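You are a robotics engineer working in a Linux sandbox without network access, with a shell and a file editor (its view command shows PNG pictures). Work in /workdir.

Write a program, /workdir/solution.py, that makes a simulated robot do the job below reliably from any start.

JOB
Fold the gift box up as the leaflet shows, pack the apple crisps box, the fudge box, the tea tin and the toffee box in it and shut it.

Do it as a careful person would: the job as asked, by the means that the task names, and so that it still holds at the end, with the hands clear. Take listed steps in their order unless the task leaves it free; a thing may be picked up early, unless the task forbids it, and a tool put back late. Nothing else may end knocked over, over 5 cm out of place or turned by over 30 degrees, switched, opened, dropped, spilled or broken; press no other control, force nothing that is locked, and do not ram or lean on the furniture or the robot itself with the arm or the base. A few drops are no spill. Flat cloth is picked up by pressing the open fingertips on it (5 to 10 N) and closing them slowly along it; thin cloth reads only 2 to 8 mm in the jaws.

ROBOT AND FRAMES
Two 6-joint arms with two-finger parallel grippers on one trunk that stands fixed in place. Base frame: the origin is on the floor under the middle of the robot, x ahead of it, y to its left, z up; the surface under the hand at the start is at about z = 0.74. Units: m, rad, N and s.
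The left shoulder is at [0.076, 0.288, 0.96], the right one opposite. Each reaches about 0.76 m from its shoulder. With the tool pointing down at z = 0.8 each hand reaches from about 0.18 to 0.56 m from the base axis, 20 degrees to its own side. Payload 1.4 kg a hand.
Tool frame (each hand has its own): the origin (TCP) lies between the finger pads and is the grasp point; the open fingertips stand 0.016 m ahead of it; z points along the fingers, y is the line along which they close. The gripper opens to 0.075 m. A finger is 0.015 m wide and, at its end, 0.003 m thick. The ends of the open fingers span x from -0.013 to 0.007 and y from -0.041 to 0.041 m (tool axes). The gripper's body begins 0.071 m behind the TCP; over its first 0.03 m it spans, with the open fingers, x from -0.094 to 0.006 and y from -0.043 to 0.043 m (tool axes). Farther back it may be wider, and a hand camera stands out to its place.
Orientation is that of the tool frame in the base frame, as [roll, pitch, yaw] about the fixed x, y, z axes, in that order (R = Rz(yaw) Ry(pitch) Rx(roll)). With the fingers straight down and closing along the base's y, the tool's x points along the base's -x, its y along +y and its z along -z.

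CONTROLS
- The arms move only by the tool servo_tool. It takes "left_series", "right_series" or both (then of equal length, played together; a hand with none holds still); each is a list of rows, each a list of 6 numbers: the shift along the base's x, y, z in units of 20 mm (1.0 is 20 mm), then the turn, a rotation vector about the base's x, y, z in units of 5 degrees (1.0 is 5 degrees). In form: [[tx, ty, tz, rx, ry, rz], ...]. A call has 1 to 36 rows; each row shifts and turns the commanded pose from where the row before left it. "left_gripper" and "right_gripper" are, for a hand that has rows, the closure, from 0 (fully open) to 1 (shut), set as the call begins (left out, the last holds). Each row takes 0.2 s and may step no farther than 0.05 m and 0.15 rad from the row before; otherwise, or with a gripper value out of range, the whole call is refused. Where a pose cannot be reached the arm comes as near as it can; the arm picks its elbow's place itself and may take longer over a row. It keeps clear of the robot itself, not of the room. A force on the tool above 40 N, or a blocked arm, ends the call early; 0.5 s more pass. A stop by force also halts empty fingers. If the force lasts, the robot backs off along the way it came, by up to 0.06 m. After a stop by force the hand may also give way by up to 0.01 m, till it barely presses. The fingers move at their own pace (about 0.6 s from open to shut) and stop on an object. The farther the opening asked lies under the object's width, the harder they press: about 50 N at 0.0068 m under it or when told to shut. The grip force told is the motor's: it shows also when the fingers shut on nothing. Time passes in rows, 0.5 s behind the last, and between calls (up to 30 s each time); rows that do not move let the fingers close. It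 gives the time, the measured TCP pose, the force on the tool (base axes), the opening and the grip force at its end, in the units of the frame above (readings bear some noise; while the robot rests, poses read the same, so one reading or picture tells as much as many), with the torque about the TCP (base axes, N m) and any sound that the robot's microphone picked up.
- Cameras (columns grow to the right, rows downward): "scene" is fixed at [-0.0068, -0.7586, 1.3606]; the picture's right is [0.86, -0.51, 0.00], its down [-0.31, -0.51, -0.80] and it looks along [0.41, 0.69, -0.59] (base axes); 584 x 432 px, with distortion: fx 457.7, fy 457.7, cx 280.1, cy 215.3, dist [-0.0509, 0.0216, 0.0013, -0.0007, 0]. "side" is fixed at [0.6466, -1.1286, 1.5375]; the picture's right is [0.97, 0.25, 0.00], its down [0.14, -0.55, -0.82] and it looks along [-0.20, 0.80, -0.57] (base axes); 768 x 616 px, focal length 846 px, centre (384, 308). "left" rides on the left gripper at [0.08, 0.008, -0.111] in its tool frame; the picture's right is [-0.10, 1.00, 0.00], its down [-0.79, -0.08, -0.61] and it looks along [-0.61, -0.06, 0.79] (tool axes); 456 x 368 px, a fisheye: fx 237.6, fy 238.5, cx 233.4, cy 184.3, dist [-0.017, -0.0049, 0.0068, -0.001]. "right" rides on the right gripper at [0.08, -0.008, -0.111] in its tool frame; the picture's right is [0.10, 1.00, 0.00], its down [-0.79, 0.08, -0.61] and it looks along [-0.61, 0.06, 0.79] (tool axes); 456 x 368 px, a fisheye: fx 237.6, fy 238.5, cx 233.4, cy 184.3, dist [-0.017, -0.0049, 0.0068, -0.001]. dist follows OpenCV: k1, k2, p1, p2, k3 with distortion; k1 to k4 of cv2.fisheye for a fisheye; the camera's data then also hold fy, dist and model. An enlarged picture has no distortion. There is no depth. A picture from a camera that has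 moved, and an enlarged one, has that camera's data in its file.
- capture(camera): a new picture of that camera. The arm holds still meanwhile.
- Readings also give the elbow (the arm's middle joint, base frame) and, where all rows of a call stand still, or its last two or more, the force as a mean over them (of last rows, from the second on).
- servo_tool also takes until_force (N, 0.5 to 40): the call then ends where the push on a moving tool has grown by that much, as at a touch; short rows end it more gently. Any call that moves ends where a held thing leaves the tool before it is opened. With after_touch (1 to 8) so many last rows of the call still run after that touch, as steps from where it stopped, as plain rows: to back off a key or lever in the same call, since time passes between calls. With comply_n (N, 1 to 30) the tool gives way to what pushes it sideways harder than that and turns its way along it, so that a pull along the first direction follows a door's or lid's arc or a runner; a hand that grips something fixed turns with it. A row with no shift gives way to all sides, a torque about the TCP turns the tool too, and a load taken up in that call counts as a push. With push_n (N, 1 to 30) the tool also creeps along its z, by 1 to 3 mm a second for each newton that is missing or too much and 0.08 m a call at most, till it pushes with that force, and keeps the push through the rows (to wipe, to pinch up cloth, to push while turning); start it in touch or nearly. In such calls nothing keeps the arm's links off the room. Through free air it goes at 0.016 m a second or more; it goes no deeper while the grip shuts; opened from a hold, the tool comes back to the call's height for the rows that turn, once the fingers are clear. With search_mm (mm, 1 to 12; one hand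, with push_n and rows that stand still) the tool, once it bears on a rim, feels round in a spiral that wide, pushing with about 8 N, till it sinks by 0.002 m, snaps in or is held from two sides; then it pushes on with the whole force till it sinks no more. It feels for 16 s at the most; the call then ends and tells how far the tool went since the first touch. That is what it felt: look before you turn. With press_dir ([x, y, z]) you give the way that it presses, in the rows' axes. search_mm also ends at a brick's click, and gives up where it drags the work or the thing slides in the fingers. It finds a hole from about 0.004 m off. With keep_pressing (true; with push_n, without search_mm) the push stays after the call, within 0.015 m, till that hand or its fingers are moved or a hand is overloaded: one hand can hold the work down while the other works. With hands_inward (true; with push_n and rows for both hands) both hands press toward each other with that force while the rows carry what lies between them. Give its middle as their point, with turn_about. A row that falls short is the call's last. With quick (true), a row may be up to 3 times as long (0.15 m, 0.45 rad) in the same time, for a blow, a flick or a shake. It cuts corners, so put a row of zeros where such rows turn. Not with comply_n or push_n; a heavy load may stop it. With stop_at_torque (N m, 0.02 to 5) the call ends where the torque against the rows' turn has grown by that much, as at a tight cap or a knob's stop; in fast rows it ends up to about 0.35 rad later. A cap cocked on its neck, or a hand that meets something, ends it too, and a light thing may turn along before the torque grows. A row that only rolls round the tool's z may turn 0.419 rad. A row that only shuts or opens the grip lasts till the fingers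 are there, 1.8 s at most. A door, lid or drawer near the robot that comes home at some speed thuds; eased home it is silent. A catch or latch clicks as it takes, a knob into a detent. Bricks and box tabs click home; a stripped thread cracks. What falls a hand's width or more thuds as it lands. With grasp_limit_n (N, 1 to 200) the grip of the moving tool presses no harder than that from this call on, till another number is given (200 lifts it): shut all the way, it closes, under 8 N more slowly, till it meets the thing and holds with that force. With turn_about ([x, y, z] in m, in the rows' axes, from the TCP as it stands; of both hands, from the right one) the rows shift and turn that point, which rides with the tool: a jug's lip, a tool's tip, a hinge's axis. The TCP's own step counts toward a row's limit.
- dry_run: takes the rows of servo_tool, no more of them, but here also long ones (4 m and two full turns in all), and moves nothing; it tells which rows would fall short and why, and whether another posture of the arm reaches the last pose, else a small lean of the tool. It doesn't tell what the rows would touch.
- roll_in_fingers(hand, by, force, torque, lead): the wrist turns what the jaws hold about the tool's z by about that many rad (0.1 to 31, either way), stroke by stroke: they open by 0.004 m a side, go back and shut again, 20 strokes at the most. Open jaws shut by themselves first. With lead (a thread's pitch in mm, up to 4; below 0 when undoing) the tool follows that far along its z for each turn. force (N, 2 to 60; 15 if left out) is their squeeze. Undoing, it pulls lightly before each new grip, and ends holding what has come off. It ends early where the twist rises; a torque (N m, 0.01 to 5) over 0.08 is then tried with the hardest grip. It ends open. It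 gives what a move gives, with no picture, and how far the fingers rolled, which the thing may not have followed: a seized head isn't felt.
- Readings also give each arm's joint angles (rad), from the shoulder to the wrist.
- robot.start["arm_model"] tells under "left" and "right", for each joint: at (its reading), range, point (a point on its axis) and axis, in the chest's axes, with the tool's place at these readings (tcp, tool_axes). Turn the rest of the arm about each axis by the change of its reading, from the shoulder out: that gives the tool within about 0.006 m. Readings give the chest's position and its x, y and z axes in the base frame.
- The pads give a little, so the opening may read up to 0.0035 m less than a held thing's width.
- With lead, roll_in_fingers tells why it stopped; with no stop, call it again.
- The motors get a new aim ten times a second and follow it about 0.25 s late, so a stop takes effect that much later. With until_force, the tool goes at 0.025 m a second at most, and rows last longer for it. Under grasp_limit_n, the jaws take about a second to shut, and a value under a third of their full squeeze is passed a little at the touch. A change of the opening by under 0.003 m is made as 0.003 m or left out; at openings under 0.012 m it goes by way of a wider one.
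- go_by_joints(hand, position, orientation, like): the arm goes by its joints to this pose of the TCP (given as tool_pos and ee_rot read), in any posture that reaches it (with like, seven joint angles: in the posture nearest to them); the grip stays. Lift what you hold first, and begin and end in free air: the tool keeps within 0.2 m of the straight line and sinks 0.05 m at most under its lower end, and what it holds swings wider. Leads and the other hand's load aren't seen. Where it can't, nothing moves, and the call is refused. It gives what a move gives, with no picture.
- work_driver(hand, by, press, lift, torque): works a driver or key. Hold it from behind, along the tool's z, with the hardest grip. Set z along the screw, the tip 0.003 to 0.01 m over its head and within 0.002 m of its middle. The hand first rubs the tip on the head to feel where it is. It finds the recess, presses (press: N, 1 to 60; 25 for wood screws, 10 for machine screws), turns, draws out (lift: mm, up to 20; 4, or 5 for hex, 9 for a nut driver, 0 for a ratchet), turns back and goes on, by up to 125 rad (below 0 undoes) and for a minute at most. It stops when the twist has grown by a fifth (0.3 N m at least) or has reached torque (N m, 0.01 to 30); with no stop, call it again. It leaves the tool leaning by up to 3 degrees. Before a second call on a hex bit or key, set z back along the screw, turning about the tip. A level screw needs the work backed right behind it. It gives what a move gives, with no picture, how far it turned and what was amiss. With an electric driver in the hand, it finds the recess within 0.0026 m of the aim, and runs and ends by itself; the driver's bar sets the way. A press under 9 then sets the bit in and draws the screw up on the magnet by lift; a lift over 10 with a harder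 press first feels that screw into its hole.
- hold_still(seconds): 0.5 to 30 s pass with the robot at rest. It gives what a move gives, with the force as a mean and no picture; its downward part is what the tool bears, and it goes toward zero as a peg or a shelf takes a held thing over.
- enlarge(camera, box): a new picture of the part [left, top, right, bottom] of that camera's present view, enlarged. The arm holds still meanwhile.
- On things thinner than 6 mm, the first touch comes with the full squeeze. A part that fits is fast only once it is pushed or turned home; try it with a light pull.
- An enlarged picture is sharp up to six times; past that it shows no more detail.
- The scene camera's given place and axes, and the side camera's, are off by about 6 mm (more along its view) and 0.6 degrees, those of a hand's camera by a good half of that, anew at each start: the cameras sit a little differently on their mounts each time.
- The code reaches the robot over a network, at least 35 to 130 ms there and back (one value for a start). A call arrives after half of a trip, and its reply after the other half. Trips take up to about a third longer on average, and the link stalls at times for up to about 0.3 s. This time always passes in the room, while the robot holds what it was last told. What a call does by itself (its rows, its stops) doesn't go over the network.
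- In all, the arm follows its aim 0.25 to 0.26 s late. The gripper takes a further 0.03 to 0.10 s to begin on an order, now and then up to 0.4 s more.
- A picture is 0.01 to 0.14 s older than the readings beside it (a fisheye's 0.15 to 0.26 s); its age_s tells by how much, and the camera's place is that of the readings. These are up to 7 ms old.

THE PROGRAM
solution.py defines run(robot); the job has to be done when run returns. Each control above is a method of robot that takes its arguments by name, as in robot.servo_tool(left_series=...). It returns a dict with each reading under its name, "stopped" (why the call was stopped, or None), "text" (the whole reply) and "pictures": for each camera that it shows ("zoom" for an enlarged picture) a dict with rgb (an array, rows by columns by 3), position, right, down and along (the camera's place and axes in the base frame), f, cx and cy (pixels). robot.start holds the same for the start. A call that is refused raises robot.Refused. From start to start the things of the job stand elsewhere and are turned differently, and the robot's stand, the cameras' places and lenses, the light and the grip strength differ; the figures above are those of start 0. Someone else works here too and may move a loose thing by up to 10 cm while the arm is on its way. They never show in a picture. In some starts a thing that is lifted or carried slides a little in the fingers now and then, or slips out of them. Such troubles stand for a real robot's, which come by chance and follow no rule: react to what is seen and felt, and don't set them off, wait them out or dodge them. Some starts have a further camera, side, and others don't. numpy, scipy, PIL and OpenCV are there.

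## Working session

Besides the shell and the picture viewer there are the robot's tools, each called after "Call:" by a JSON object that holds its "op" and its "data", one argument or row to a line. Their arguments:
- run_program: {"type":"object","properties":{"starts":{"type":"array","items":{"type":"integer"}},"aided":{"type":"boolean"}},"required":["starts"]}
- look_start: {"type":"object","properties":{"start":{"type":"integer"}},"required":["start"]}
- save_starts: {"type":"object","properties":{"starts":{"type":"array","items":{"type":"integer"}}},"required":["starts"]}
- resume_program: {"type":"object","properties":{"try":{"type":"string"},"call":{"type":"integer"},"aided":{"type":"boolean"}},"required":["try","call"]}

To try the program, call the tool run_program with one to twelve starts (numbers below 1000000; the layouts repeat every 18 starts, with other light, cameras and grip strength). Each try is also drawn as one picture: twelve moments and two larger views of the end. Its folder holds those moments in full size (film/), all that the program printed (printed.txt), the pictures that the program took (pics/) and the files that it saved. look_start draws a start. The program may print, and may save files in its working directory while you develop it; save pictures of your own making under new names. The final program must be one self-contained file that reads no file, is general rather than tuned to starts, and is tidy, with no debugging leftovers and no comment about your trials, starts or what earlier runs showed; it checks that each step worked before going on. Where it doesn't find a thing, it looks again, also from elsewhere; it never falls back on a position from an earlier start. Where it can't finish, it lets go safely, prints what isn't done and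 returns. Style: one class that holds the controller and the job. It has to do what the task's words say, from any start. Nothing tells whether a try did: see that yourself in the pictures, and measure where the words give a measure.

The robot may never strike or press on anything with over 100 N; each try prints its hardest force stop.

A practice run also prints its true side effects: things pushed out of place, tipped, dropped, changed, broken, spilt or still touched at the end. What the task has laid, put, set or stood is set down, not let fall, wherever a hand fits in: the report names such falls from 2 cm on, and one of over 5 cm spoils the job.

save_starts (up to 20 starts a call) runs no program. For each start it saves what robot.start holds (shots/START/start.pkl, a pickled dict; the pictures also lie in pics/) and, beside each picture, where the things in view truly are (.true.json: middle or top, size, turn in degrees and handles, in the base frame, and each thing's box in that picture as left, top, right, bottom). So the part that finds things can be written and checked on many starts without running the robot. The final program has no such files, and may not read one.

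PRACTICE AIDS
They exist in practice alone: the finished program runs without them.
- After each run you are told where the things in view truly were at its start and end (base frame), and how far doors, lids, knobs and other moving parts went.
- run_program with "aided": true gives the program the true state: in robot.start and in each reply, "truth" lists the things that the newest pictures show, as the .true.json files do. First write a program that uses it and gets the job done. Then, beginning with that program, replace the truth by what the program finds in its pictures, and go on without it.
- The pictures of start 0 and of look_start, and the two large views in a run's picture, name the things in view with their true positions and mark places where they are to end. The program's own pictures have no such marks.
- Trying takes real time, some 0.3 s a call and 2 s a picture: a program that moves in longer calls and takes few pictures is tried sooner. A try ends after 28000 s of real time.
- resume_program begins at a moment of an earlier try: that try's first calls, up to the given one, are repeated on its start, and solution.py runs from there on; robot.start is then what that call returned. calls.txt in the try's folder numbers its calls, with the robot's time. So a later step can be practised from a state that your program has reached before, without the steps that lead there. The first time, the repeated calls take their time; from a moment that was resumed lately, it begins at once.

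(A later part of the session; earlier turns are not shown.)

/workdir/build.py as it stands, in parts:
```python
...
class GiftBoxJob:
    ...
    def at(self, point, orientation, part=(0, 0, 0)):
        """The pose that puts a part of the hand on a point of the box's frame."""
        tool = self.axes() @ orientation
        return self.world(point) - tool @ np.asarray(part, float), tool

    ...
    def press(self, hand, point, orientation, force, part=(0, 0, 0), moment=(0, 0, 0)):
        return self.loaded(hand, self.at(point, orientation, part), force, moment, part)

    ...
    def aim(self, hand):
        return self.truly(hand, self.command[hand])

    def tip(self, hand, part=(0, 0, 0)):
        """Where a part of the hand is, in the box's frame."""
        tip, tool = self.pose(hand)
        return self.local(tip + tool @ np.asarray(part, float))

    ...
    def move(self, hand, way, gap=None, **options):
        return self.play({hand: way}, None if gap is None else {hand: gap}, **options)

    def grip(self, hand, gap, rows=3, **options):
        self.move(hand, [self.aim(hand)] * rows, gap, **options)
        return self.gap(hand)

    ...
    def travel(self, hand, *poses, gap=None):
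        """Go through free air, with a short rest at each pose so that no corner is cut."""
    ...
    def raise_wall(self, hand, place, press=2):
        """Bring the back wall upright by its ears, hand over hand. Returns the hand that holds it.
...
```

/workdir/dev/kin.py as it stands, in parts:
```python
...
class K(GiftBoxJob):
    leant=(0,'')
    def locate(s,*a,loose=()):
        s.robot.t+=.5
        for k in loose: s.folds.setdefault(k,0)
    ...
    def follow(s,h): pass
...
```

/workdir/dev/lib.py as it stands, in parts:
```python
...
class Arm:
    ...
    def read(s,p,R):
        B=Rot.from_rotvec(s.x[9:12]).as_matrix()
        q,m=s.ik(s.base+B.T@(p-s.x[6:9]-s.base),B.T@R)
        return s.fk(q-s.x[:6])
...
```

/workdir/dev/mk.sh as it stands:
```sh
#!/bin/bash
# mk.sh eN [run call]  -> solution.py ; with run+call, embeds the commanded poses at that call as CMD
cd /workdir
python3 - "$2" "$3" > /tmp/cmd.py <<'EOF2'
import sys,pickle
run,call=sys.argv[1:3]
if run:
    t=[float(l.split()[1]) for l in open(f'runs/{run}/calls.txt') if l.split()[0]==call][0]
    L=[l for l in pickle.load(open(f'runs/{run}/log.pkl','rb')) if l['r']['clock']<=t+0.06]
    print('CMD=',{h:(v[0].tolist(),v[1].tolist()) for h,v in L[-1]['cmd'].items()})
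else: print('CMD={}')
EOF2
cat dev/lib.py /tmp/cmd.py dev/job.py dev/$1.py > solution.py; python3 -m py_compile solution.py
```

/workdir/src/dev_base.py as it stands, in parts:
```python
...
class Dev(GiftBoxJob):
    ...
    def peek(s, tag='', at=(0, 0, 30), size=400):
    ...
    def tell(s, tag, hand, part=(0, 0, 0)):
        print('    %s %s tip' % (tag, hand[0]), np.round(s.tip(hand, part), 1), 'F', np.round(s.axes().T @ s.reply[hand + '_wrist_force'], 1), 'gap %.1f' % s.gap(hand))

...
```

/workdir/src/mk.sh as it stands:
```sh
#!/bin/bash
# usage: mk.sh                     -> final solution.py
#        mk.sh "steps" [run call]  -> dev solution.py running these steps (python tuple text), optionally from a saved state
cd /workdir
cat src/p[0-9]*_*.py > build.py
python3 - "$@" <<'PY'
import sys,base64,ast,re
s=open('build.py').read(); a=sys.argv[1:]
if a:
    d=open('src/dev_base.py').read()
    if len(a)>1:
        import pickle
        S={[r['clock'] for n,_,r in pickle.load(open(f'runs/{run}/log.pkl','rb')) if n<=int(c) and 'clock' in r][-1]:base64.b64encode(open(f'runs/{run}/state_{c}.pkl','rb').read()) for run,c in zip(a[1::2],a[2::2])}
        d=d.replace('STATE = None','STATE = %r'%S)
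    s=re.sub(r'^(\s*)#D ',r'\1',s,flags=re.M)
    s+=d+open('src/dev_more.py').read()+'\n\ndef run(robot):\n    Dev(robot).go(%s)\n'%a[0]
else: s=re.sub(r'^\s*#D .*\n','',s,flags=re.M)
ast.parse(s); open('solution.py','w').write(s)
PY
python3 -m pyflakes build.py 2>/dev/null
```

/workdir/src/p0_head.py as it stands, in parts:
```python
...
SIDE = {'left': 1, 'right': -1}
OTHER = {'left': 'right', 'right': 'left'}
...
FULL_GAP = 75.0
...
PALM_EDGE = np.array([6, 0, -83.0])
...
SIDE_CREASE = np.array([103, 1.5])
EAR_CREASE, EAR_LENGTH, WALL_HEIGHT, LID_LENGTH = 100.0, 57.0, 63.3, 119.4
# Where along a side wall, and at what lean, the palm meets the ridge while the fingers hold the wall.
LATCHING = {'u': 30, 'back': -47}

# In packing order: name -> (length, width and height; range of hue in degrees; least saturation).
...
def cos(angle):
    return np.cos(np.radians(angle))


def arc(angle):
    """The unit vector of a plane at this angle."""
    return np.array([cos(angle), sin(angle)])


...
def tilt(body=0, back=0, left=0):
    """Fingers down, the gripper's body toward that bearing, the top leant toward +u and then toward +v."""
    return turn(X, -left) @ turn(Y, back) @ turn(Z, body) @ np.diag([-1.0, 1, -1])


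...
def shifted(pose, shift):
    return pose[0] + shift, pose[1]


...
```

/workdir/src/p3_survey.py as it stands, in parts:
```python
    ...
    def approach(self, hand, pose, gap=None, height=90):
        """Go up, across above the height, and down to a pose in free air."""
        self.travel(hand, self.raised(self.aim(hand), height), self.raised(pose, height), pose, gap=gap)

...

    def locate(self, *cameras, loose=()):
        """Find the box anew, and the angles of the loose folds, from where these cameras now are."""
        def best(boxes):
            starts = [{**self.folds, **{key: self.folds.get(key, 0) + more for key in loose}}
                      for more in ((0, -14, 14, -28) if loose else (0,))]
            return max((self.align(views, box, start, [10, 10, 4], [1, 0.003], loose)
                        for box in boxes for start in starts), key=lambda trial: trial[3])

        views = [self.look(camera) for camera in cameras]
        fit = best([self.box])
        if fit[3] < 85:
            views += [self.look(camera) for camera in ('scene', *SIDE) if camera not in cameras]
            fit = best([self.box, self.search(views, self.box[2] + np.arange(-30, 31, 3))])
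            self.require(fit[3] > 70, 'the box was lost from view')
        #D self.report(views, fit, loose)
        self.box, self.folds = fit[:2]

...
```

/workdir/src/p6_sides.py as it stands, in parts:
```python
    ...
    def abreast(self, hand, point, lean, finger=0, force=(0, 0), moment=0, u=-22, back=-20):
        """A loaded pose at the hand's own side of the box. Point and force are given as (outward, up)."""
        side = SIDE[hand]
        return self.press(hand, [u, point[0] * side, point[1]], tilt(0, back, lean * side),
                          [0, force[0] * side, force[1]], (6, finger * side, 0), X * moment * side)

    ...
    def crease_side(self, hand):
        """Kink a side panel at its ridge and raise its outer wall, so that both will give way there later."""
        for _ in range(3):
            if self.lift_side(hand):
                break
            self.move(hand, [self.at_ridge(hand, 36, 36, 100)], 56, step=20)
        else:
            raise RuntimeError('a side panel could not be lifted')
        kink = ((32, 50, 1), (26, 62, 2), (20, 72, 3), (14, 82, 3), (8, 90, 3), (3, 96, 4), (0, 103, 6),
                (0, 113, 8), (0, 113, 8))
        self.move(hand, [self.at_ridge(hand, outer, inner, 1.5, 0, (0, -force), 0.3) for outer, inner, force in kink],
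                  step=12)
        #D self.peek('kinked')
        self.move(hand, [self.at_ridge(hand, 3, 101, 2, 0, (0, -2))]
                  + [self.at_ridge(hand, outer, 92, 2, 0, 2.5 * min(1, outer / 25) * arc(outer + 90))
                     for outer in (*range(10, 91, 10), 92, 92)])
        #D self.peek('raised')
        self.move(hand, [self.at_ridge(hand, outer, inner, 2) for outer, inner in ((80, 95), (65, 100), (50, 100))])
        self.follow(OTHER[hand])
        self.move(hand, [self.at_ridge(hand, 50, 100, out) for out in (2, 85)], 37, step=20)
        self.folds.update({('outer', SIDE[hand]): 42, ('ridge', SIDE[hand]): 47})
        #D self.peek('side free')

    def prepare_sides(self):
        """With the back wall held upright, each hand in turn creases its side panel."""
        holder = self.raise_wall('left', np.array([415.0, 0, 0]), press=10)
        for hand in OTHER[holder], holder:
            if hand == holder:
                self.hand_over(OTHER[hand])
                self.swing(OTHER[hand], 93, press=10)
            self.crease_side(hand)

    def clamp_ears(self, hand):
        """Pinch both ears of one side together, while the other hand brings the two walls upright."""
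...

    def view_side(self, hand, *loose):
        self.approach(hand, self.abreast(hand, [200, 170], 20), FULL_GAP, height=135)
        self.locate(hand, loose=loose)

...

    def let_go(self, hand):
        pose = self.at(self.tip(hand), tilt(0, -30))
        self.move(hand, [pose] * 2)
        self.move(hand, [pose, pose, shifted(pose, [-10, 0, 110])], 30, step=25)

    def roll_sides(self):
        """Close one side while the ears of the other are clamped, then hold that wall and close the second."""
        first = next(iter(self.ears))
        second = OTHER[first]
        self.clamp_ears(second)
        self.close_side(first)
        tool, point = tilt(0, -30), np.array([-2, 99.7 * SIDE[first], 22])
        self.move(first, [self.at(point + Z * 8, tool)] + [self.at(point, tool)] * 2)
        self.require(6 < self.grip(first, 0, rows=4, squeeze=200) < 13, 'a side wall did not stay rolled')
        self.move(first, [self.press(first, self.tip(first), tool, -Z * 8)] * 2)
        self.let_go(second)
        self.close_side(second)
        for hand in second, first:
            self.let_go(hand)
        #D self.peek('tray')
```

```bash
cd /workdir; python3 - <<'E'
def sub(f,a,b):
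    s=open(f).read(); assert s.count(a)==1,(f,a,s.count(a)); open(f,'w').write(s.replace(a,b))
sub('src/p0_head.py',"# Where along a side wall, and at what lean, the palm meets the ridge while the fingers hold the wall.\nLATCHING = {'u': 30, 'back': -47}\n",'')
f='src/p3_survey.py'
sub(f,'''    def locate(self, *cameras, loose=()):
        """Find the box anew, and the angles of the loose folds, from where these cameras now are."""
''','''    def locate(self, *cameras, loose=(), maybe=()):
        """Find the box anew, and the angles of the loose folds, from where these cameras now are.

        Other states that the folds may be in are tried as well."""
''')
sub(f,"if loose else (0,))]\n","if loose else (0,))] + [{**self.folds, **state} for state in maybe]\n")
sub('dev/kin.py',"def locate(s,*a,loose=()):","def locate(s,*a,loose=(),maybe=()):")
f='src/p6_sides.py'
s=open(f).read()
a=s.index('    def view_side'); b=s.index('    def let_go')
s=s[:a]+'''    def view_side(self, hand, **doubts):
        self.approach(hand, self.abreast(hand, [200, 170], 20), FULL_GAP, height=135)
        self.locate(hand, **doubts)
        self.anchor = self.pose(OTHER[hand])[0]

    def roll_side(self, hand):
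        """Raise the outer wall with one finger while the other rolls the inner wall down into the box.

        Returns whether the fingers got down on both sides of the wall."""
        def raising(outer, radius, lean, gap, force=0, away=(0, 0)):
            point = SIDE_CREASE + radius * arc(outer) + 2 * arc(outer - 90) + away
            return self.abreast(hand, point, lean, gap / 2, force * arc(outer + 90), u=4, back=-25)

        def rolling(inner, radius, lean, force, u=4, back=-25):
            point = [96.2, 64.8] + radius * arc(90 + inner) + 2.5 * arc(inner)
            gap = (104.5 - point[0]) / cos(lean)
            self.move(hand, [self.abreast(hand, point, lean, -gap / 2, (0, -force), u=u, back=back)] * 2, gap)

        low = np.clip(self.folds['outer', SIDE[hand]] - 3, 15, 35)
        self.travel(hand, raising(low, 53, 50, 58, 0, (75, 60)), gap=58)
        self.move(hand, [raising(low, 53, 50, 58, 0, (70, 0))] * 2, step=25)
        self.move(hand, [raising(low, 53, 50, 58, 0.5), raising(45, 53, 50, 58, 1)], step=12)
        #D self.peek('funnel')
        for outer, radius, lean, gap in ((60, 52, 42, 50), (75, 51, 35, 45), (90, 48, 32, 42)):
            self.move(hand, [raising(outer, radius, lean, gap, outer / 30)] * 2, gap, step=12)
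        self.follow(OTHER[hand])
        #D self.peek('outer up')
        for step in ((110, 28, 30, 4), (130, 35, 22, 3.5), (150, 41, 10, 3)):
            rolling(*step)
        self.follow(OTHER[hand])
        if self.tip(hand)[2] > 48:
            return False
        rolling(152, 43, 3, 0, 22, -47)
        self.follow(OTHER[hand])
        #D self.peek('rolled')
        return True

    def latch_side(self, hand):
        """Hold the rolled wall lightly shut and press its ridge down with the palm. Returns whether the tabs clicked."""
        point, tool = np.array([22, 99.7 * SIDE[hand], 26]), tilt(0, -47)
        palm, astride = point + tool @ PALM_EDGE, self.at(point, tool)
        self.move(hand, [self.at(point - Y * SIDE[hand] * inward, tool) for inward in (10, 8, 6, 4, 2, 0, 0, 0)],
                  0, squeeze=6)
        heard = self.heard
        for attempt in range(4):
            #D self.peek('squeezed'); self.tell('at', hand); print(self.reply[hand + '_grip_force'])
            if 'click' not in heard and (attempt or self.gap(hand) > 10.5):
                for gap, squeeze, rows in ((0, 25, 4), (14, 25, 2), (0, 6 - attempt / 2, 7)):
                    self.move(hand, [astride] * rows, gap, squeeze=squeeze)
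                    heard += self.heard
            for force, height in ((5, 69), (9, 68), (13, 67), (16, 66)):
                if 'click' not in heard:
                    pose = self.press(hand, [*palm[:2], height], tilt(0, -47 - 0.6 * max(0, force - 10)),
                                      [1, 0, -force], PALM_EDGE)
                    self.move(hand, [pose] * 3)
                    heard += self.heard
            self.move(hand, [astride] * 3)
            if 'click' in heard:
                break
        self.grip(hand, 30, rows=2, squeeze=200)
        #D self.peek('latched %s' % heard.count('click'))
        return 'click' in heard

    def close_side(self, hand):
        side = SIDE[hand]
        states = [{('outer', side): outer, ('ridge', side): ridge, ('inner', side): inner}
                  for outer, ridge, inner in ((90, 82, 98), (52, 43, 58), (50, 55, 3))]
        for _ in range(4):
            if self.roll_side(hand) and self.latch_side(hand):
                return self.folds.update(states[0])
            self.move(hand, [shifted(self.aim(hand), [-20, 0, 110])], 44, step=20)
            self.follow(OTHER[hand])
            self.view_side(hand, maybe=states)
        raise RuntimeError('the tabs of a side wall did not click')

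'''+s[b:]
s=s.replace('''        first = next(iter(self.ears))
        second = OTHER[first]
        self.clamp_ears(second)
        self.close_side(first)
''','''        for _ in range(3):
            first = next(iter(self.ears))
            second = OTHER[first]
            self.clamp_ears(second)
            self.view_side(first, loose=[('outer', SIDE[first])], maybe=[{'back': 44}])
            if self.folds['back'] > 80:
                break
            self.let_go(second)
            self.folds['front'] = 83
            self.raise_wall(first, WORKPLACE, press=10)
        else:
            raise RuntimeError('the front and back walls could not be held upright')
        self.close_side(first)
''').replace('''        self.let_go(second)
        self.close_side(second)
''','''        self.let_go(second)
        self.view_side(second, loose=[('outer', SIDE[second])])
        self.close_side(second)
''').replace("np.array([415.0, 0, 0]), press=10","WORKPLACE, press=10")
open(f,'w').write(s)
sub('src/p0_head.py','EAR_CREASE, EAR_LENGTH, WALL_HEIGHT, LID_LENGTH = 100.0, 57.0, 63.3, 119.4\n','EAR_CREASE, EAR_LENGTH, WALL_HEIGHT, LID_LENGTH = 100.0, 57.0, 63.3, 119.4\n# Where the box is brought to, so that both hands reach its side walls: x, y and heading.\nWORKPLACE = np.array([415.0, 0, 0])\n')
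E
bash src/mk.sh; timeout 250 python3 dev/kin.py 16 roll_sides | cut -c1-170; bash src/mk.sh "$(cat ALL)"
```

```text
#### start 16 [248.  49.  21.]
  lid (-3, 'left', 'J5', 13) prepare_sides:1160 crease_side:1140
  lid (-3, 'left', 'J5', 0) prepare_sides:1160 crease_side:1143
  lid (-2, 'left', 'J5', 4) prepare_sides:1160 crease_side:1147
  lid (-2, 'left', 'J5', 0) prepare_sides:1160 crease_side:1149
  lid (-3, 'right', 'J5', 13) prepare_sides:1160 crease_side:1140
  lid (-3, 'right', 'J5', 0) prepare_sides:1160 crease_side:1143
  lid (-2, 'right', 'J5', 4) prepare_sides:1160 crease_side:1147
  lid (-2, 'right', 'J5', 0) prepare_sides:1160 crease_side:1149
== roll_sides 239 t=490 [415.   0.   0.]
```

Call:
{"op": "run_program", "data": {
  "starts": [0,2,3,4,5,6,7,8,9,12,14,16],
  "aided": true
}}

```text
start 0: the program ran to its end; ended at 1250 s after 742 calls; force stops 0; side effects: none; picture: runs/092_start0/film.png
truly, at the start (base frame, m): gift box middle [0.342, -0.112, 0.741], turned -74.0 degrees; apple crisps box middle [0.467, 0.264, 0.755], turned 56.0 degrees; gift box inside top [0.346, -0.111, 0.743], turned -74.0 degrees; fudge box middle [0.469, 0.147, 0.753], turned 85.0 degrees; tea tin middle [0.338, -0.477, 0.756], turned -158.0 degrees; toffee box middle [0.572, -0.274, 0.752], turned 176.0 degrees; gift box left wall top middle [0.296, 0.052, 0.741], turned to 0.0 degrees (shut 90.0, open 0.0); gift box left inner wall middle [0.287, 0.085, 0.741], turned to 0.0 degrees (shut 90.0, open 0.0); gift box left outer wall middle [0.306, 0.018, 0.741], turned to 0.0 degrees (shut 90.0, open 0.0); gift box left back ear middle [0.396, 0.036, 0.741], turned to 0.0 degrees (shut 90.0, open 0.0); gift box left front ear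 middle [0.219, -0.014, 0.741], turned to -0.0 degrees (shut 90.0, open 0.0); gift box right front ear middle [0.287, -0.259, 0.741], turned to -0.0 degrees (shut 90.0, open 0.0); gift box right outer wall middle [0.378, -0.242, 0.741], turned to 0.0 degrees (shut 90.0, open 0.0); gift box left lid wing middle [0.489, 0.049, 0.741], turned to 0.0 degrees (shut 90.0, open 0.0); gift box right wall top middle [0.387, -0.275, 0.741], turned to 0.0 degrees (shut 90.0, open 0.0); gift box back wall middle [0.431, -0.087, 0.741], turned to -0.0 degrees (shut 90.0, open 0.0)
truly, at the end (base frame, m): gift box middle [0.478, 0.016, 0.741], turned -88.0 degrees; apple crisps box middle [0.513, 0.059, 0.758], turned -89.0 degrees; gift box inside top [0.482, 0.016, 0.743], turned -88.0 degrees; fudge box middle [0.513, -0.015, 0.756], turned -86.0 degrees; tea tin middle [0.455, -0.026, 0.759], turned -89.0 degrees; toffee box middle [0.453, 0.047, 0.755], turned 89.0 degrees; gift box tuck flap middle [0.4, 0.014, 0.829], turned to 49.2 degrees (shut 90.0, open 0.0); gift box lid middle [0.481, 0.016, 0.824], turned to 69.7 degrees (shut 90.0, open 0.0); gift box front wall middle [0.417, 0.014, 0.773], turned to 91.1 degrees (shut 90.0, open 0.0); gift box right lid wing middle [0.475, -0.076, 0.802], turned to 88.6 degrees (shut 90.0, open 0.0); gift box right wall top middle [0.481, -0.084, 0.805], turned to 81.5 degrees (shut 90.0, open 0.0); gift box right front ear middle [0.447, -0.085, 0.771], turned to 89.6 degrees (shut 90.0, open 0.0); gift box left lid wing middle [0.47, 0.109, 0.802], turned to 88.6 degrees (shut 90.0, open 0.0); gift box right inner wall middle [0.48, -0.08, 0.774], turned to 97.8 degrees (shut 90.0, open 0.0); gift box left wall top middle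 [0.474, 0.116, 0.805], turned to 89.0 degrees (shut 90.0, open 0.0); gift box right outer wall middle [0.481, -0.087, 0.773], turned to 89.6 degrees (shut 90.0, open 0.0)
truly, parts that move: gift box left wall top turns from 90 (shut) to 0 (open) degrees: 0 at the start, -0.1 to 102.1 on the way, 89 at the end; gift box left inner wall turns from 90 (shut) to 0 (open) degrees: 0 at the start, -1.3 to 110.4 on the way, 90.4 at the end; gift box left outer wall turns from 90 (shut) to 0 (open) degrees: 0 at the start, -1.7 to 90.3 on the way, 89.6 at the end; gift box left back ear turns from 90 (shut) to 0 (open) degrees: 0 at the start, 0 to 172 on the way, 89.6 at the end; gift box left front ear turns from 90 (shut) to 0 (open) degrees: -0 at the start, -71.8 to 172 on the way, 89.6 at the end; gift box right front ear turns from 90 (shut) to 0 (open) degrees: -0 at the start, -71.8 to 172 on the way, 89.6 at the end; gift box right outer wall turns from 90 (shut) to 0 (open) degrees: 0 at the start, 0 to 90.4 on the way, 89.6 at the end; gift box left lid wing turns from 90 (shut) to 0 (open) degrees: 0 at the start, -2.3 to 93.1 on the way, 88.6 at the end
liw=96 lfe=90 low=90 lwt=84 bw=90 lbe=90 riw=98 rfe=90 | err -2 -0 -0.6 tilt 0 gaps 74.8 39.6
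    down r tip [-21.2  31.6  15.7] F [ 3.1  3.4 -1.4] gap 39.6
  [668] fit r n 249 397 -13 -4.7 moved -4 0 1.8  | err -1.3 0.9 -0.4 rwt=82 rfe=90 riw=98 row=90 fw=89 rbe=90 bw=90
  seen toffee box 0.46367174
  [671] packed: rwt=82 rfe=90 riw=98 row=90 fw=89 rbe=90 bw=90 | err -1 1 -0.4 tilt 0 gaps 74.8 74.8
== pack_items  call 672  t=1109
  [676] fit l n 431 396 -10 -4.9 moved -1 3 -0.2 lid=1(0) | err -0.4 -2.0 -0.2 lwt=84 lbe=90 low=90 liw=96 rwt=82 row=90
  [684] fit r n 547 396 -10 -4.4 moved -0 -0 0.4 lid=0(0) | err 0.1 -1.5 -0.6 lwt=84 lbe=90 low=90 liw=96 lfe=90 bw=90
  [691] wings: llw=93 rlw=93 lwt=84 rwt=82 lfe=90 rfe=90 liw=96 low=90 riw=98 row=90 | err -1 -4 -0.1 tilt 0 gaps 2.0 2.0
  [697] fit r n 258 433 -4 0.7 moved -2 -4 0.7 lid=50(0) | err 1.5 -0.2 -0.8 llw=93 lwt=84 lfe=90 liw=96 low=90 lbe=90 fw=90 lid=49 tf=-5 bw=91
  [704] propped: lfe=90 lwt=84 llw=88 liw=96 low=90 tf=4 lbe=90 fw=90 rlw=88 lid=48 | err 5 -0 -1.8 tilt 0 gaps 0.0 63.6
  !! call 709 servo_tool stopped in row 2 (right hand): the held thing left the tool; the commanded pose is now the measured one []
  !! call 711 servo_tool stopped in row 3 (right hand): the held thing left the tool; the commanded pose is now the measured one []
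  [713] flap: lfe=90 llw=88 lwt=89 rlw=88 tf=108 liw=91 low=90 rwt=82 lid=52 lbe=90 | err 10 1 -0.8 tilt 0 gaps 0.0 37.2
  [717] carried: tf=102 rlw=88 rwt=82 lid=62 llw=88 rfe=90 lwt=89 lfe=90 fw=91 riw=98 | err 21 7 0.2 tilt 0 gaps 0.0 38.0
  [722] shut: tf=49 llw=88 lwt=89 lfe=90 low=90 rlw=88 liw=90 rwt=82 lid=66 rfe=90 | err 18 5 -0.8 tilt 0 gaps 0.0 60.0
  [726] fit r n 217 449 -1 1.2 moved 16 3 0.5 lid=67(0) | err 1.6 1.0 -1.3 rwt=82 rlw=88 row=90 rfe=90 riw=98 rbe=90 lid=66 tf=49 fw=91 bw=91
  [732] fit r n 221 462 0 1.8 moved 14 1 0.5 lid=70(0) | err 0.8 1.9 -0.8 rwt=82 rlw=88 row=90 rfe=90 riw=98 rbe=90 lid=69 tf=50 fw=91 bw=91
  [738] fit r n 229 470 3 1.9 moved 8 3 0.2 lid=70(0) | err 0.8 0.1 -1.0 rwt=82 rlw=88 row=90 rfe=90 riw=98 rbe=90 lid=69 tf=49 fw=91 bw=91
Traceback (most recent call last):
  File "solution.py", line 1619, in go
    getattr(s, name)(*args)
    ~~~~~~~~~~~~~~~~^^^^^^^
  File "solution.py", line 1465, in shut_lid
    raise RuntimeError('the lid did not stay shut')
RuntimeError: the lid did not stay shut

  [742] failed: tf=49 lid=70 fw=91 rlw=89 rwt=82 rfe=90 llw=89 riw=98 lwt=89 row=90 | err 11 1 -1.0 tilt 0 gaps 0.0 0.0

start 2: the program ran to its end; ended at 998 s after 589 calls; force stops 0; side effects: gift box right front ear is still touched; gift box right back ear is still touched; picture: runs/092_start2/film.png
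truly, at the start (base frame, m): gift box middle [0.318, -0.043, 0.741], turned -59.0 degrees; apple crisps box middle [0.395, 0.31, 0.755], turned 5.0 degrees; gift box inside top [0.322, -0.041, 0.743], turned -59.0 degrees; fudge box middle [0.599, 0.378, 0.753], turned 95.0 degrees; tea tin middle [0.624, -0.303, 0.756], turned -35.0 degrees; toffee box middle [0.53, -0.193, 0.752], turned 110.0 degrees; gift box left lid wing middle [0.418, 0.151, 0.741], turned to 0.0 degrees (shut 90.0, open 0.0); gift box left back ear middle [0.332, 0.113, 0.741], turned to 0.0 degrees (shut 90.0, open 0.0); gift box left wall top middle [0.231, 0.103, 0.741], turned to 0.0 degrees (shut 90.0, open 0.0); gift box left inner wall middle [0.214, 0.132, 0.741], turned to 0.0 degrees (shut 90.0, open 0.0); gift box left outer wall middle [0.249, 0.073, 0.741], turned to 0.0 degrees (shut 90.0, open 0.0); gift box lid middle [0.477, 0.051, 0.741], turned to -0.0 degrees (shut 90.0, open 0.0); gift box back wall middle [0.398, 0.005, 0.741], turned to -0.0 degrees (shut 90.0, open 0.0); gift box tuck flap middle [0.552, 0.096, 0.741], turned to -0.0 degrees (shut 90.0, open 0.0); gift box left front ear middle [0.174, 0.019, 0.741], turned to -0.0 degrees (shut 90.0, open 0.0); gift box right front ear middle [0.305, -0.2, 0.741], turned to -0.0 degrees (shut 90.0, open 0.0)
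truly, at the end (base frame, m): gift box middle [0.429, -0.008, 0.744], turned -95.0 degrees; apple crisps box middle [0.305, 0.447, 0.755], turned -55.0 degrees; gift box inside top [0.433, -0.009, 0.745], turned -95.0 degrees; fudge box middle [0.411, 0.477, 0.753], turned -55.0 degrees; tea tin middle [0.309, -0.436, 0.756], turned -126.0 degrees; toffee box middle [0.407, -0.469, 0.752], turned 55.0 degrees; gift box right outer wall middle [0.417, -0.135, 0.762], turned to 41.5 degrees (shut 90.0, open 0.0); gift box right front ear middle [0.386, -0.106, 0.771], turned to 89.7 degrees (shut 90.0, open 0.0); gift box right back ear middle [0.452, -0.112, 0.771], turned to 90.1 degrees (shut 90.0, open 0.0); gift box right wall top middle [0.414, -0.16, 0.786], turned to 38.6 degrees (shut 90.0, open 0.0); gift box right inner wall middle [0.414, -0.166, 0.819], turned to 0.4 degrees (shut 90.0, open 0.0); gift box right lid wing middle [0.478, -0.132, 0.865], turned to -1.3 degrees (shut 90.0, open 0.0); gift box front wall middle [0.368, -0.003, 0.775], turned to 91.2 degrees (shut 90.0, open 0.0); gift box back wall middle [0.489, -0.015, 0.775], turned to 91.4 degrees (shut 90.0, open 0.0); gift box left lid wing middle [0.499, 0.098, 0.87], turned to -1.4 degrees (shut 90.0, open 0.0); gift box left wall top middle [0.442, 0.132, 0.8], turned to 43.1 degrees (shut 90.0, open 0.0)
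truly, parts that move: gift box left lid wing turns from 90 (shut) to 0 (open) degrees: 0 at the start, -4.4 to 0 on the way, -1.4 at the end; gift box left back ear turns from 90 (shut) to 0 (open) degrees: 0 at the start, 0 to 172 on the way, 89.6 at the end; gift box left wall top turns from 90 (shut) to 0 (open) degrees: 0 at the start, -0.5 to 108.5 on the way, 43.1 at the end; gift box left inner wall turns from 90 (shut) to 0 (open) degrees: 0 at the start, -1.8 to 112.8 on the way, 66.9 at the end; gift box left outer wall turns from 90 (shut) to 0 (open) degrees: 0 at the start, -2.4 to 90.4 on the way, 89.3 at the end; gift box lid turns from 90 (shut) to 0 (open) degrees: -0 at the start, -3.6 to -0 on the way, -3.1 at the end; gift box back wall turns from 90 (shut) to 0 (open) degrees: -0 at the start, -0 to 92.2 on the way, 91.4 at the end; gift box tuck flap turns from 90 (shut) to 0 (open) degrees: -0 at the start, -0 to -0 on the way, -0 at the end
 rwt=39 | err 4 4 -1.9 tilt 1 gaps 9.0 2.3
    at l tip [ 18.9 103.5  20.1] F [-0.9  1.5  0.3] gap 9.0
17.7
  [512] squeezed: low=90 liw=111 row=42 rfe=90 lbe=90 lfe=90 rbe=90 lwt=69 rwt=39 | err 4 4 -1.9 tilt 1 gaps 8.7 2.3
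    at l tip [ 19.5 104.   21.1] F [-2.2  1.5  0.1] gap 8.7
31.2
  [521] squeezed: low=90 liw=111 lbe=90 row=42 rfe=90 lwt=69 rbe=90 lfe=90 rwt=39 | err 4 4 -1.9 tilt 1 gaps 9.0 2.3
    at l tip [ 23.  104.1  22.7] F [ 0.6 -0.1 -1.5] gap 9.0
23.1
  [531] latched 0: liw=94 low=89 lbe=90 row=42 rfe=90 lwt=68 rbe=90 lfe=90 rwt=39 | err 4 4 -1.9 tilt 1 gaps 30.2 2.3
  [535] fit l n 223 424 -16 -5.0 moved 2 0 -1.6  | err 0.2 3.1 -0.3 rfe=90 row=42 rbe=90 rwt=39 fw=91 bw=91 lwt=43
  [539] funnel: liw=67 lwt=43 rfe=90 row=42 rbe=90 low=52 rwt=39 lbe=89 lfe=90 | err 0 3 0.7 tilt 1 gaps 58.0 2.3
  [543] outer up: lwt=43 row=42 rfe=90 liw=67 rbe=90 low=90 lbe=90 rwt=39 lfe=90 | err 5 3 -2.3 tilt 2 gaps 42.6 2.3
  [548] rolled: liw=95 low=88 row=42 rfe=89 lbe=90 lfe=90 rbe=90 lwt=64 rwt=39 | err 4 4 -1.3 tilt 2 gaps 29.9 2.3
  [550] squeezed: low=90 liw=111 row=42 rfe=89 lbe=90 lfe=90 rbe=90 lwt=69 rwt=39 | err 4 3 -1.3 tilt 1 gaps 9.6 2.3
    at l tip [ 18.8 103.2  21.1] F [ 0.  -0.1  2.1] gap 9.6
3.8
  [556] squeezed: low=90 liw=110 lbe=90 row=42 rfe=89 lwt=70 rbe=90 lfe=90 rwt=39 | err 4 3 -2.3 tilt 1 gaps 9.6 2.3
    at l tip [ 22.  103.1  22.7] F [-1.7  0.5  0.6] gap 9.6
4.7
  [565] squeezed: low=90 liw=110 lbe=90 row=42 rfe=89 lwt=70 rbe=90 lfe=90 rwt=39 | err 4 3 -1.3 tilt 1 gaps 9.3 2.3
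    at l tip [ 22.3 102.2  23.2] F [-1.7  1.6  1.2] gap 9.3
7.1
  [574] squeezed: low=90 liw=110 lbe=90 row=42 rfe=89 lwt=70 rbe=90 lfe=90 rwt=39 | err 4 3 -1.3 tilt 1 gaps 9.6 2.3
    at l tip [ 23.5 102.3  23.6] F [-0.8 -0.1 -0.6] gap 9.6
5.4
  [584] latched 0: low=89 liw=97 lbe=90 row=42 rfe=89 rbe=90 lwt=68 lfe=90 rwt=39 | err 4 3 -1.3 tilt 1 gaps 29.9 2.3
  [588] fit l n 225 426 -15 -5.7 moved 2 0 -0.8  | err 0.8 3.9 0.4 row=42 rfe=90 rbe=90 rwt=39 fw=91 bw=91 lwt=43
Traceback (most recent call last):
  File "solution.py", line 1619, in go
    getattr(s, name)(*args)
    ~~~~~~~~~~~~~~~~^^^^^^^
  File "solution.py", line 1284, in roll_sides
    self.close_side(first)
    ~~~~~~~~~~~~~~~^^^^^^^
  File "solution.py", line 1263, in close_side
    raise RuntimeError('the tabs of a side wall did not click')
RuntimeError: the tabs of a side wall did not click

  [589] failed: row=42 rfe=90 rbe=90 rwt=39 fw=91 bw=91 lwt=43 | err 1 4 0.4 tilt 1 gaps 74.8 2.3

start 3: the program ran to its end; ended at 241 s after 141 calls; force stops 0; side effects: none; picture: runs/092_start3/film.png
truly, at the start (base frame, m): gift box middle [0.404, -0.202, 0.741], turned -60.0 degrees; apple crisps box middle [0.638, 0.273, 0.755], turned -42.0 degrees; gift box inside top [0.408, -0.2, 0.743], turned -60.0 degrees; fudge box middle [0.512, 0.107, 0.753], turned 18.0 degrees; tea tin middle [0.645, -0.379, 0.756], turned 169.0 degrees; toffee box middle [0.626, -0.567, 0.752], turned 85.0 degrees; gift box right front ear middle [0.389, -0.358, 0.741], turned to -0.0 degrees (shut 90.0, open 0.0); gift box front wall middle [0.324, -0.249, 0.741], turned to 0.0 degrees (shut 90.0, open 0.0); gift box right wall top middle [0.49, -0.349, 0.741], turned to 0.0 degrees (shut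 90.0, open 0.0); gift box right inner wall middle [0.507, -0.378, 0.741], turned to 0.0 degrees (shut 90.0, open 0.0); gift box right outer wall middle [0.472, -0.319, 0.741], turned to 0.0 degrees (shut 90.0, open 0.0)
truly, at the end (base frame, m): gift box middle [0.404, -0.202, 0.741], turned -60.0 degrees; apple crisps box middle [0.351, 0.433, 0.755], turned 126.0 degrees; gift box inside top [0.408, -0.2, 0.743], turned -60.0 degrees; fudge box middle [0.452, 0.465, 0.753], turned -56.0 degrees; tea tin middle [0.645, -0.379, 0.756], turned 169.0 degrees; toffee box middle [0.752, -0.532, 0.752], turned 75.0 degrees; gift box right inner wall middle [0.507, -0.378, 0.741], turned to 0.0 degrees (shut 90.0, open 0.0); gift box right wall top middle [0.49, -0.349, 0.741], turned to 0.0 degrees (shut 90.0, open 0.0); gift box right back ear middle [0.548, -0.266, 0.741], turned to 0.0 degrees (shut 90.0, open 0.0); gift box right outer wall middle [0.472, -0.319, 0.741], turned to 0.0 degrees (shut 90.0, open 0.0); gift box right lid wing middle [0.622, -0.208, 0.741], turned to 0.0 degrees (shut 90.0, open 0.0); gift box right front ear middle [0.389, -0.358, 0.741], turned to -0.0 degrees (shut 90.0, open 0.0); leaflet middle [0.811, -0.165, 0.873], turned -94.0 degrees; gift box back wall middle [0.485, -0.155, 0.741], turned to -0.0 degrees (shut 90.0, open 0.0); gift box lid middle [0.563, -0.109, 0.741], turned to -0.0 degrees (shut 90.0, open 0.0); gift box front wall middle [0.324, -0.249, 0.741], turned to 0.0 degrees (shut 90.0, open 0.0)
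truly, parts that move: gift box right front ear turns from 90 (shut) to 0 (open) degrees: -0 at the start, -0 to -0 on the way, -0 at the end; gift box front wall turns from 90 (shut) to 0 (open) degrees: 0 at the start, 0 to 0 on the way, 0 at the end; gift box right wall top turns from 90 (shut) to 0 (open) degrees: 0 at the start, 0 to 0 on the way, 0 at the end; gift box right inner wall turns from 90 (shut) to 0 (open) degrees: 0 at the start, 0 to 0 on the way, 0 at the end; gift box right outer wall turns from 90 (shut) to 0 (open) degrees: 0 at the start, 0 to 0 on the way, 0 at the end; gift box left inner wall turns from 90 (shut) to 0 (open) degrees: 0 at the start, 0 to 0 on the way, 0 at the end; gift box left front ear turns from 90 (shut) to 0 (open) degrees: -0 at the start, -0 to -0 on the way, -0 at the end; gift box right back ear turns from 90 (shut) to 0 (open) degrees: 0 at the start, 0 to 0 on the way, 0 at the end
  adjust 25 [ 406.5 -198.8   30.2] [2.  1.7 1.5 1.4 1.6 0.8 0.7 1.1 0.8 0.9 1.1 2.3 1.3 1.2 1.5 1.4 1.  1.5
 0.8 0.9 1.3 1.6 2.2 1.3 1.1]
  [80] sight apple crisps box misfit 0.027 [644. 278. 137.] true [0.638, 0.273, 0.755] -42.0 0 gaps 75.0 75.0
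  [80] sight fudge box misfit 0.010 [514. 109.  17.] true [0.512, 0.107, 0.753] 18.0 0 gaps 75.0 75.0
  [80] sight tea tin misfit 0.059 [ 646. -386.  171.] true [0.645, -0.379, 0.756] 169.0 0 gaps 75.0 75.0
  [80] sight toffee box misfit 0.049 [ 625. -560.   84.] true [0.626, -0.567, 0.752] 85.0 0 gaps 75.0 75.0
  [81] surveyed:  | err 0 0 0.0 tilt 0 gaps 75.0 75.0
== survey  call 81  t=124
  [84] sight apple crisps box misfit 0.023 [643. 275. -42.] true [0.638, 0.273, 0.755] -42.0 0 gaps 75.0 75.0
  [87] sight apple crisps box misfit 0.014 [643. 275. -43.] true [0.638, 0.273, 0.755] -42.0 0 gaps 75.0 75.0
  [94] sight apple crisps box misfit 0.011 [643. 273. 137.] true [0.637, 0.271, 0.755] -42.0 0 gaps 42.5 75.0
  [102] sight apple crisps box misfit 0.019 [351. 440. 127.] true [0.351, 0.433, 0.755] 126.0 0 gaps 75.0 75.0
  [105] sight fudge box misfit 0.016 [515. 109.  19.] true [0.512, 0.107, 0.753] 18.0 0 gaps 75.0 75.0
  [108] sight fudge box misfit 0.013 [515. 111.  18.] true [0.512, 0.107, 0.753] 18.0 0 gaps 75.0 75.0
  [115] sight fudge box misfit 0.021 [514. 110.  20.] true [0.512, 0.106, 0.753] 18.0 0 gaps 40.9 75.0
  [122] sight fudge box misfit 0.018 [454. 471. 124.] true [0.452, 0.465, 0.753] -56.0 0 gaps 74.7 75.0
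  [126] sight toffee box misfit 0.011 [ 629. -574.   85.] true [0.626, -0.567, 0.752] 85.0 0 gaps 74.7 75.0
  [129] sight toffee box misfit 0.009 [ 717. -532.   84.] true [0.711, -0.524, 0.752] 85.0 0 gaps 74.7 75.0
  [132] sight toffee box misfit 0.010 [ 718. -532.   85.] true [0.711, -0.524, 0.752] 85.0 0 gaps 74.7 75.0
  [140] sight toffee box misfit 0.039 [ 759. -537.   74.] true [0.752, -0.532, 0.752] 75.0 0 gaps 74.7 75.0

    self.park(name)
    ~~~~~~~~~^^^^^^
  File "solution.py", line 777, in park
    offset, tool = self.pick(hand, name)
                   ~~~~~~~~~^^^^^^^^^^^^
  File "solution.py", line 745, in pick
    self.approach(hand, backed(self.grasp(hand, name)[0], 45 if near else 120), FULL_GAP, height=45)
                               ~~~~~~~~~~^^^^^^^^^^^^
  File "solution.py", line 738, in grasp
    raise RuntimeError('the %s is out of reach' % name)
RuntimeError: the toffee box is out of reach

  [141] failed:  | err 0 0 0.0 tilt 0 gaps 74.7 75.0

start 4: the program ran to its end; ended at 234 s after 154 calls; force stops 0; side effects: gift apple broken; picture: runs/092_start4/film.png
truly, at the start (base frame, m): gift box middle [0.426, -0.054, 0.741], turned -56.0 degrees; apple crisps box middle [0.384, 0.227, 0.755], turned -172.0 degrees; gift box inside top [0.429, -0.051, 0.743], turned -56.0 degrees; fudge box middle [0.627, 0.295, 0.753], turned 179.0 degrees; tea tin middle [0.51, -0.407, 0.756], turned 159.0 degrees; toffee box middle [0.73, -0.201, 0.752], turned 44.0 degrees; gift box right front ear middle [0.422, -0.211, 0.741], turned to -0.0 degrees (shut 90.0, open 0.0); gift box front wall middle [0.349, -0.106, 0.741], turned to 0.0 degrees (shut 90.0, open 0.0); gift box right outer wall middle [0.502, -0.165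, 0.741], turned to 0.0 degrees (shut 90.0, open 0.0); gift box right wall top middle [0.522, -0.194, 0.741], turned to 0.0 degrees (shut 90.0, open 0.0); gift box right inner wall middle [0.541, -0.222, 0.741], turned to 0.0 degrees (shut 90.0, open 0.0); gift box left front ear middle [0.278, 0.0, 0.741], turned to -0.0 degrees (shut 90.0, open 0.0); gift box right back ear middle [0.574, -0.107, 0.741], turned to 0.0 degrees (shut 90.0, open 0.0); gift box back wall middle [0.503, -0.001, 0.741], turned to -0.0 degrees (shut 90.0, open 0.0); gift box left outer wall middle [0.35, 0.058, 0.741], turned to 0.0 degrees (shut 90.0, open 0.0); gift box left wall top middle [0.33, 0.086, 0.741], turned to 0.0 degrees (shut 90.0, open 0.0)
truly, at the end (base frame, m): gift box middle [0.426, -0.054, 0.741], turned -56.0 degrees; apple crisps box middle [0.382, 0.243, 0.755], turned -173.0 degrees; gift box inside top [0.429, -0.051, 0.743], turned -56.0 degrees; fudge box middle [0.627, 0.295, 0.753], turned 179.0 degrees; tea tin middle [0.51, -0.407, 0.756], turned 159.0 degrees; toffee box middle [0.73, -0.201, 0.752], turned 44.0 degrees; gift box left inner wall middle [0.31, 0.115, 0.741], turned to 0.0 degrees (shut 90.0, open 0.0); gift box left back ear middle [0.429, 0.103, 0.741], turned to 0.0 degrees (shut 90.0, open 0.0); gift box left wall top middle [0.33, 0.086, 0.741], turned to 0.0 degrees (shut 90.0, open 0.0); gift box left lid wing middle [0.513, 0.146, 0.741], turned to 0.0 degrees (shut 90.0, open 0.0); gift box left outer wall middle [0.35, 0.058, 0.741], turned to 0.0 degrees (shut 90.0, open 0.0); gift box left front ear middle [0.278, 0.0, 0.741], turned to -0.0 degrees (shut 90.0, open 0.0); gift box right front ear middle [0.422, -0.211, 0.741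], turned to -0.0 degrees (shut 90.0, open 0.0); gift box back wall middle [0.503, -0.001, 0.741], turned to -0.0 degrees (shut 90.0, open 0.0); gift box lid middle [0.578, 0.051, 0.741], turned to -0.0 degrees (shut 90.0, open 0.0); gift box tuck flap middle [0.65, 0.1, 0.741], turned to -0.0 degrees (shut 90.0, open 0.0)
truly, parts that move: gift box right front ear turns from 90 (shut) to 0 (open) degrees: -0 at the start, -0 to -0 on the way, -0 at the end; gift box front wall turns from 90 (shut) to 0 (open) degrees: 0 at the start, 0 to 0 on the way, 0 at the end; gift box right outer wall turns from 90 (shut) to 0 (open) degrees: 0 at the start, 0 to 0 on the way, 0 at the end; gift box right wall top turns from 90 (shut) to 0 (open) degrees: 0 at the start, 0 to 0 on the way, 0 at the end; gift box right inner wall turns from 90 (shut) to 0 (open) degrees: 0 at the start, 0 to 0 on the way, 0 at the end; gift box left front ear turns from 90 (shut) to 0 (open) degrees: -0 at the start, -0 to -0 on the way, -0 at the end; gift box right back ear turns from 90 (shut) to 0 (open) degrees: 0 at the start, 0 to 0 on the way, 0 at the end; gift box back wall turns from 90 (shut) to 0 (open) degrees: -0 at the start, -0 to -0 on the way, -0 at the end
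2.1 1.5 1.5 0.5 1.9 1.1 0.7 1.5 0.8 2.5 1.  2.  2.1 1.6 1.  0.7 1.1 1.2
 2.3 1.8 1.8 1.5 0.9 1.3 1.3]
  [80] sight apple crisps box misfit 0.012 [379. 222.   7.] true [0.384, 0.227, 0.755] -172.0 0 gaps 75.0 75.0
  [80] sight fudge box misfit 0.016 [621. 290.  -4.] true [0.627, 0.295, 0.753] 179.0 0 gaps 75.0 75.0
  [80] sight tea tin misfit 0.038 [ 505. -409.  160.] true [0.51, -0.407, 0.756] 159.0 0 gaps 75.0 75.0
  [80] sight toffee box misfit 0.027 [ 723. -205.   42.] true [0.73, -0.201, 0.752] 44.0 0 gaps 75.0 75.0
  [81] surveyed:  | err 0 0 -0.0 tilt 0 gaps 75.0 75.0
== survey  call 81  t=121
  [84] sight apple crisps box misfit 0.018 [377. 224.   8.] true [0.384, 0.227, 0.755] -172.0 0 gaps 75.0 75.0
  [87] sight apple crisps box misfit 0.014 [377. 225.   8.] true [0.384, 0.227, 0.755] -172.0 0 gaps 75.0 75.0
  [96] sight apple crisps box misfit 0.025 [377. 228.   8.] true [0.384, 0.229, 0.755] -172.0 0 gaps 75.0 75.0
  [99] sight apple crisps box misfit 0.023 [377. 228.   8.] true [0.384, 0.229, 0.755] -172.0 0 gaps 75.0 75.0
  [108] sight apple crisps box misfit 0.024 [377. 231.   8.] true [0.383, 0.232, 0.755] -172.0 0 gaps 75.0 75.0
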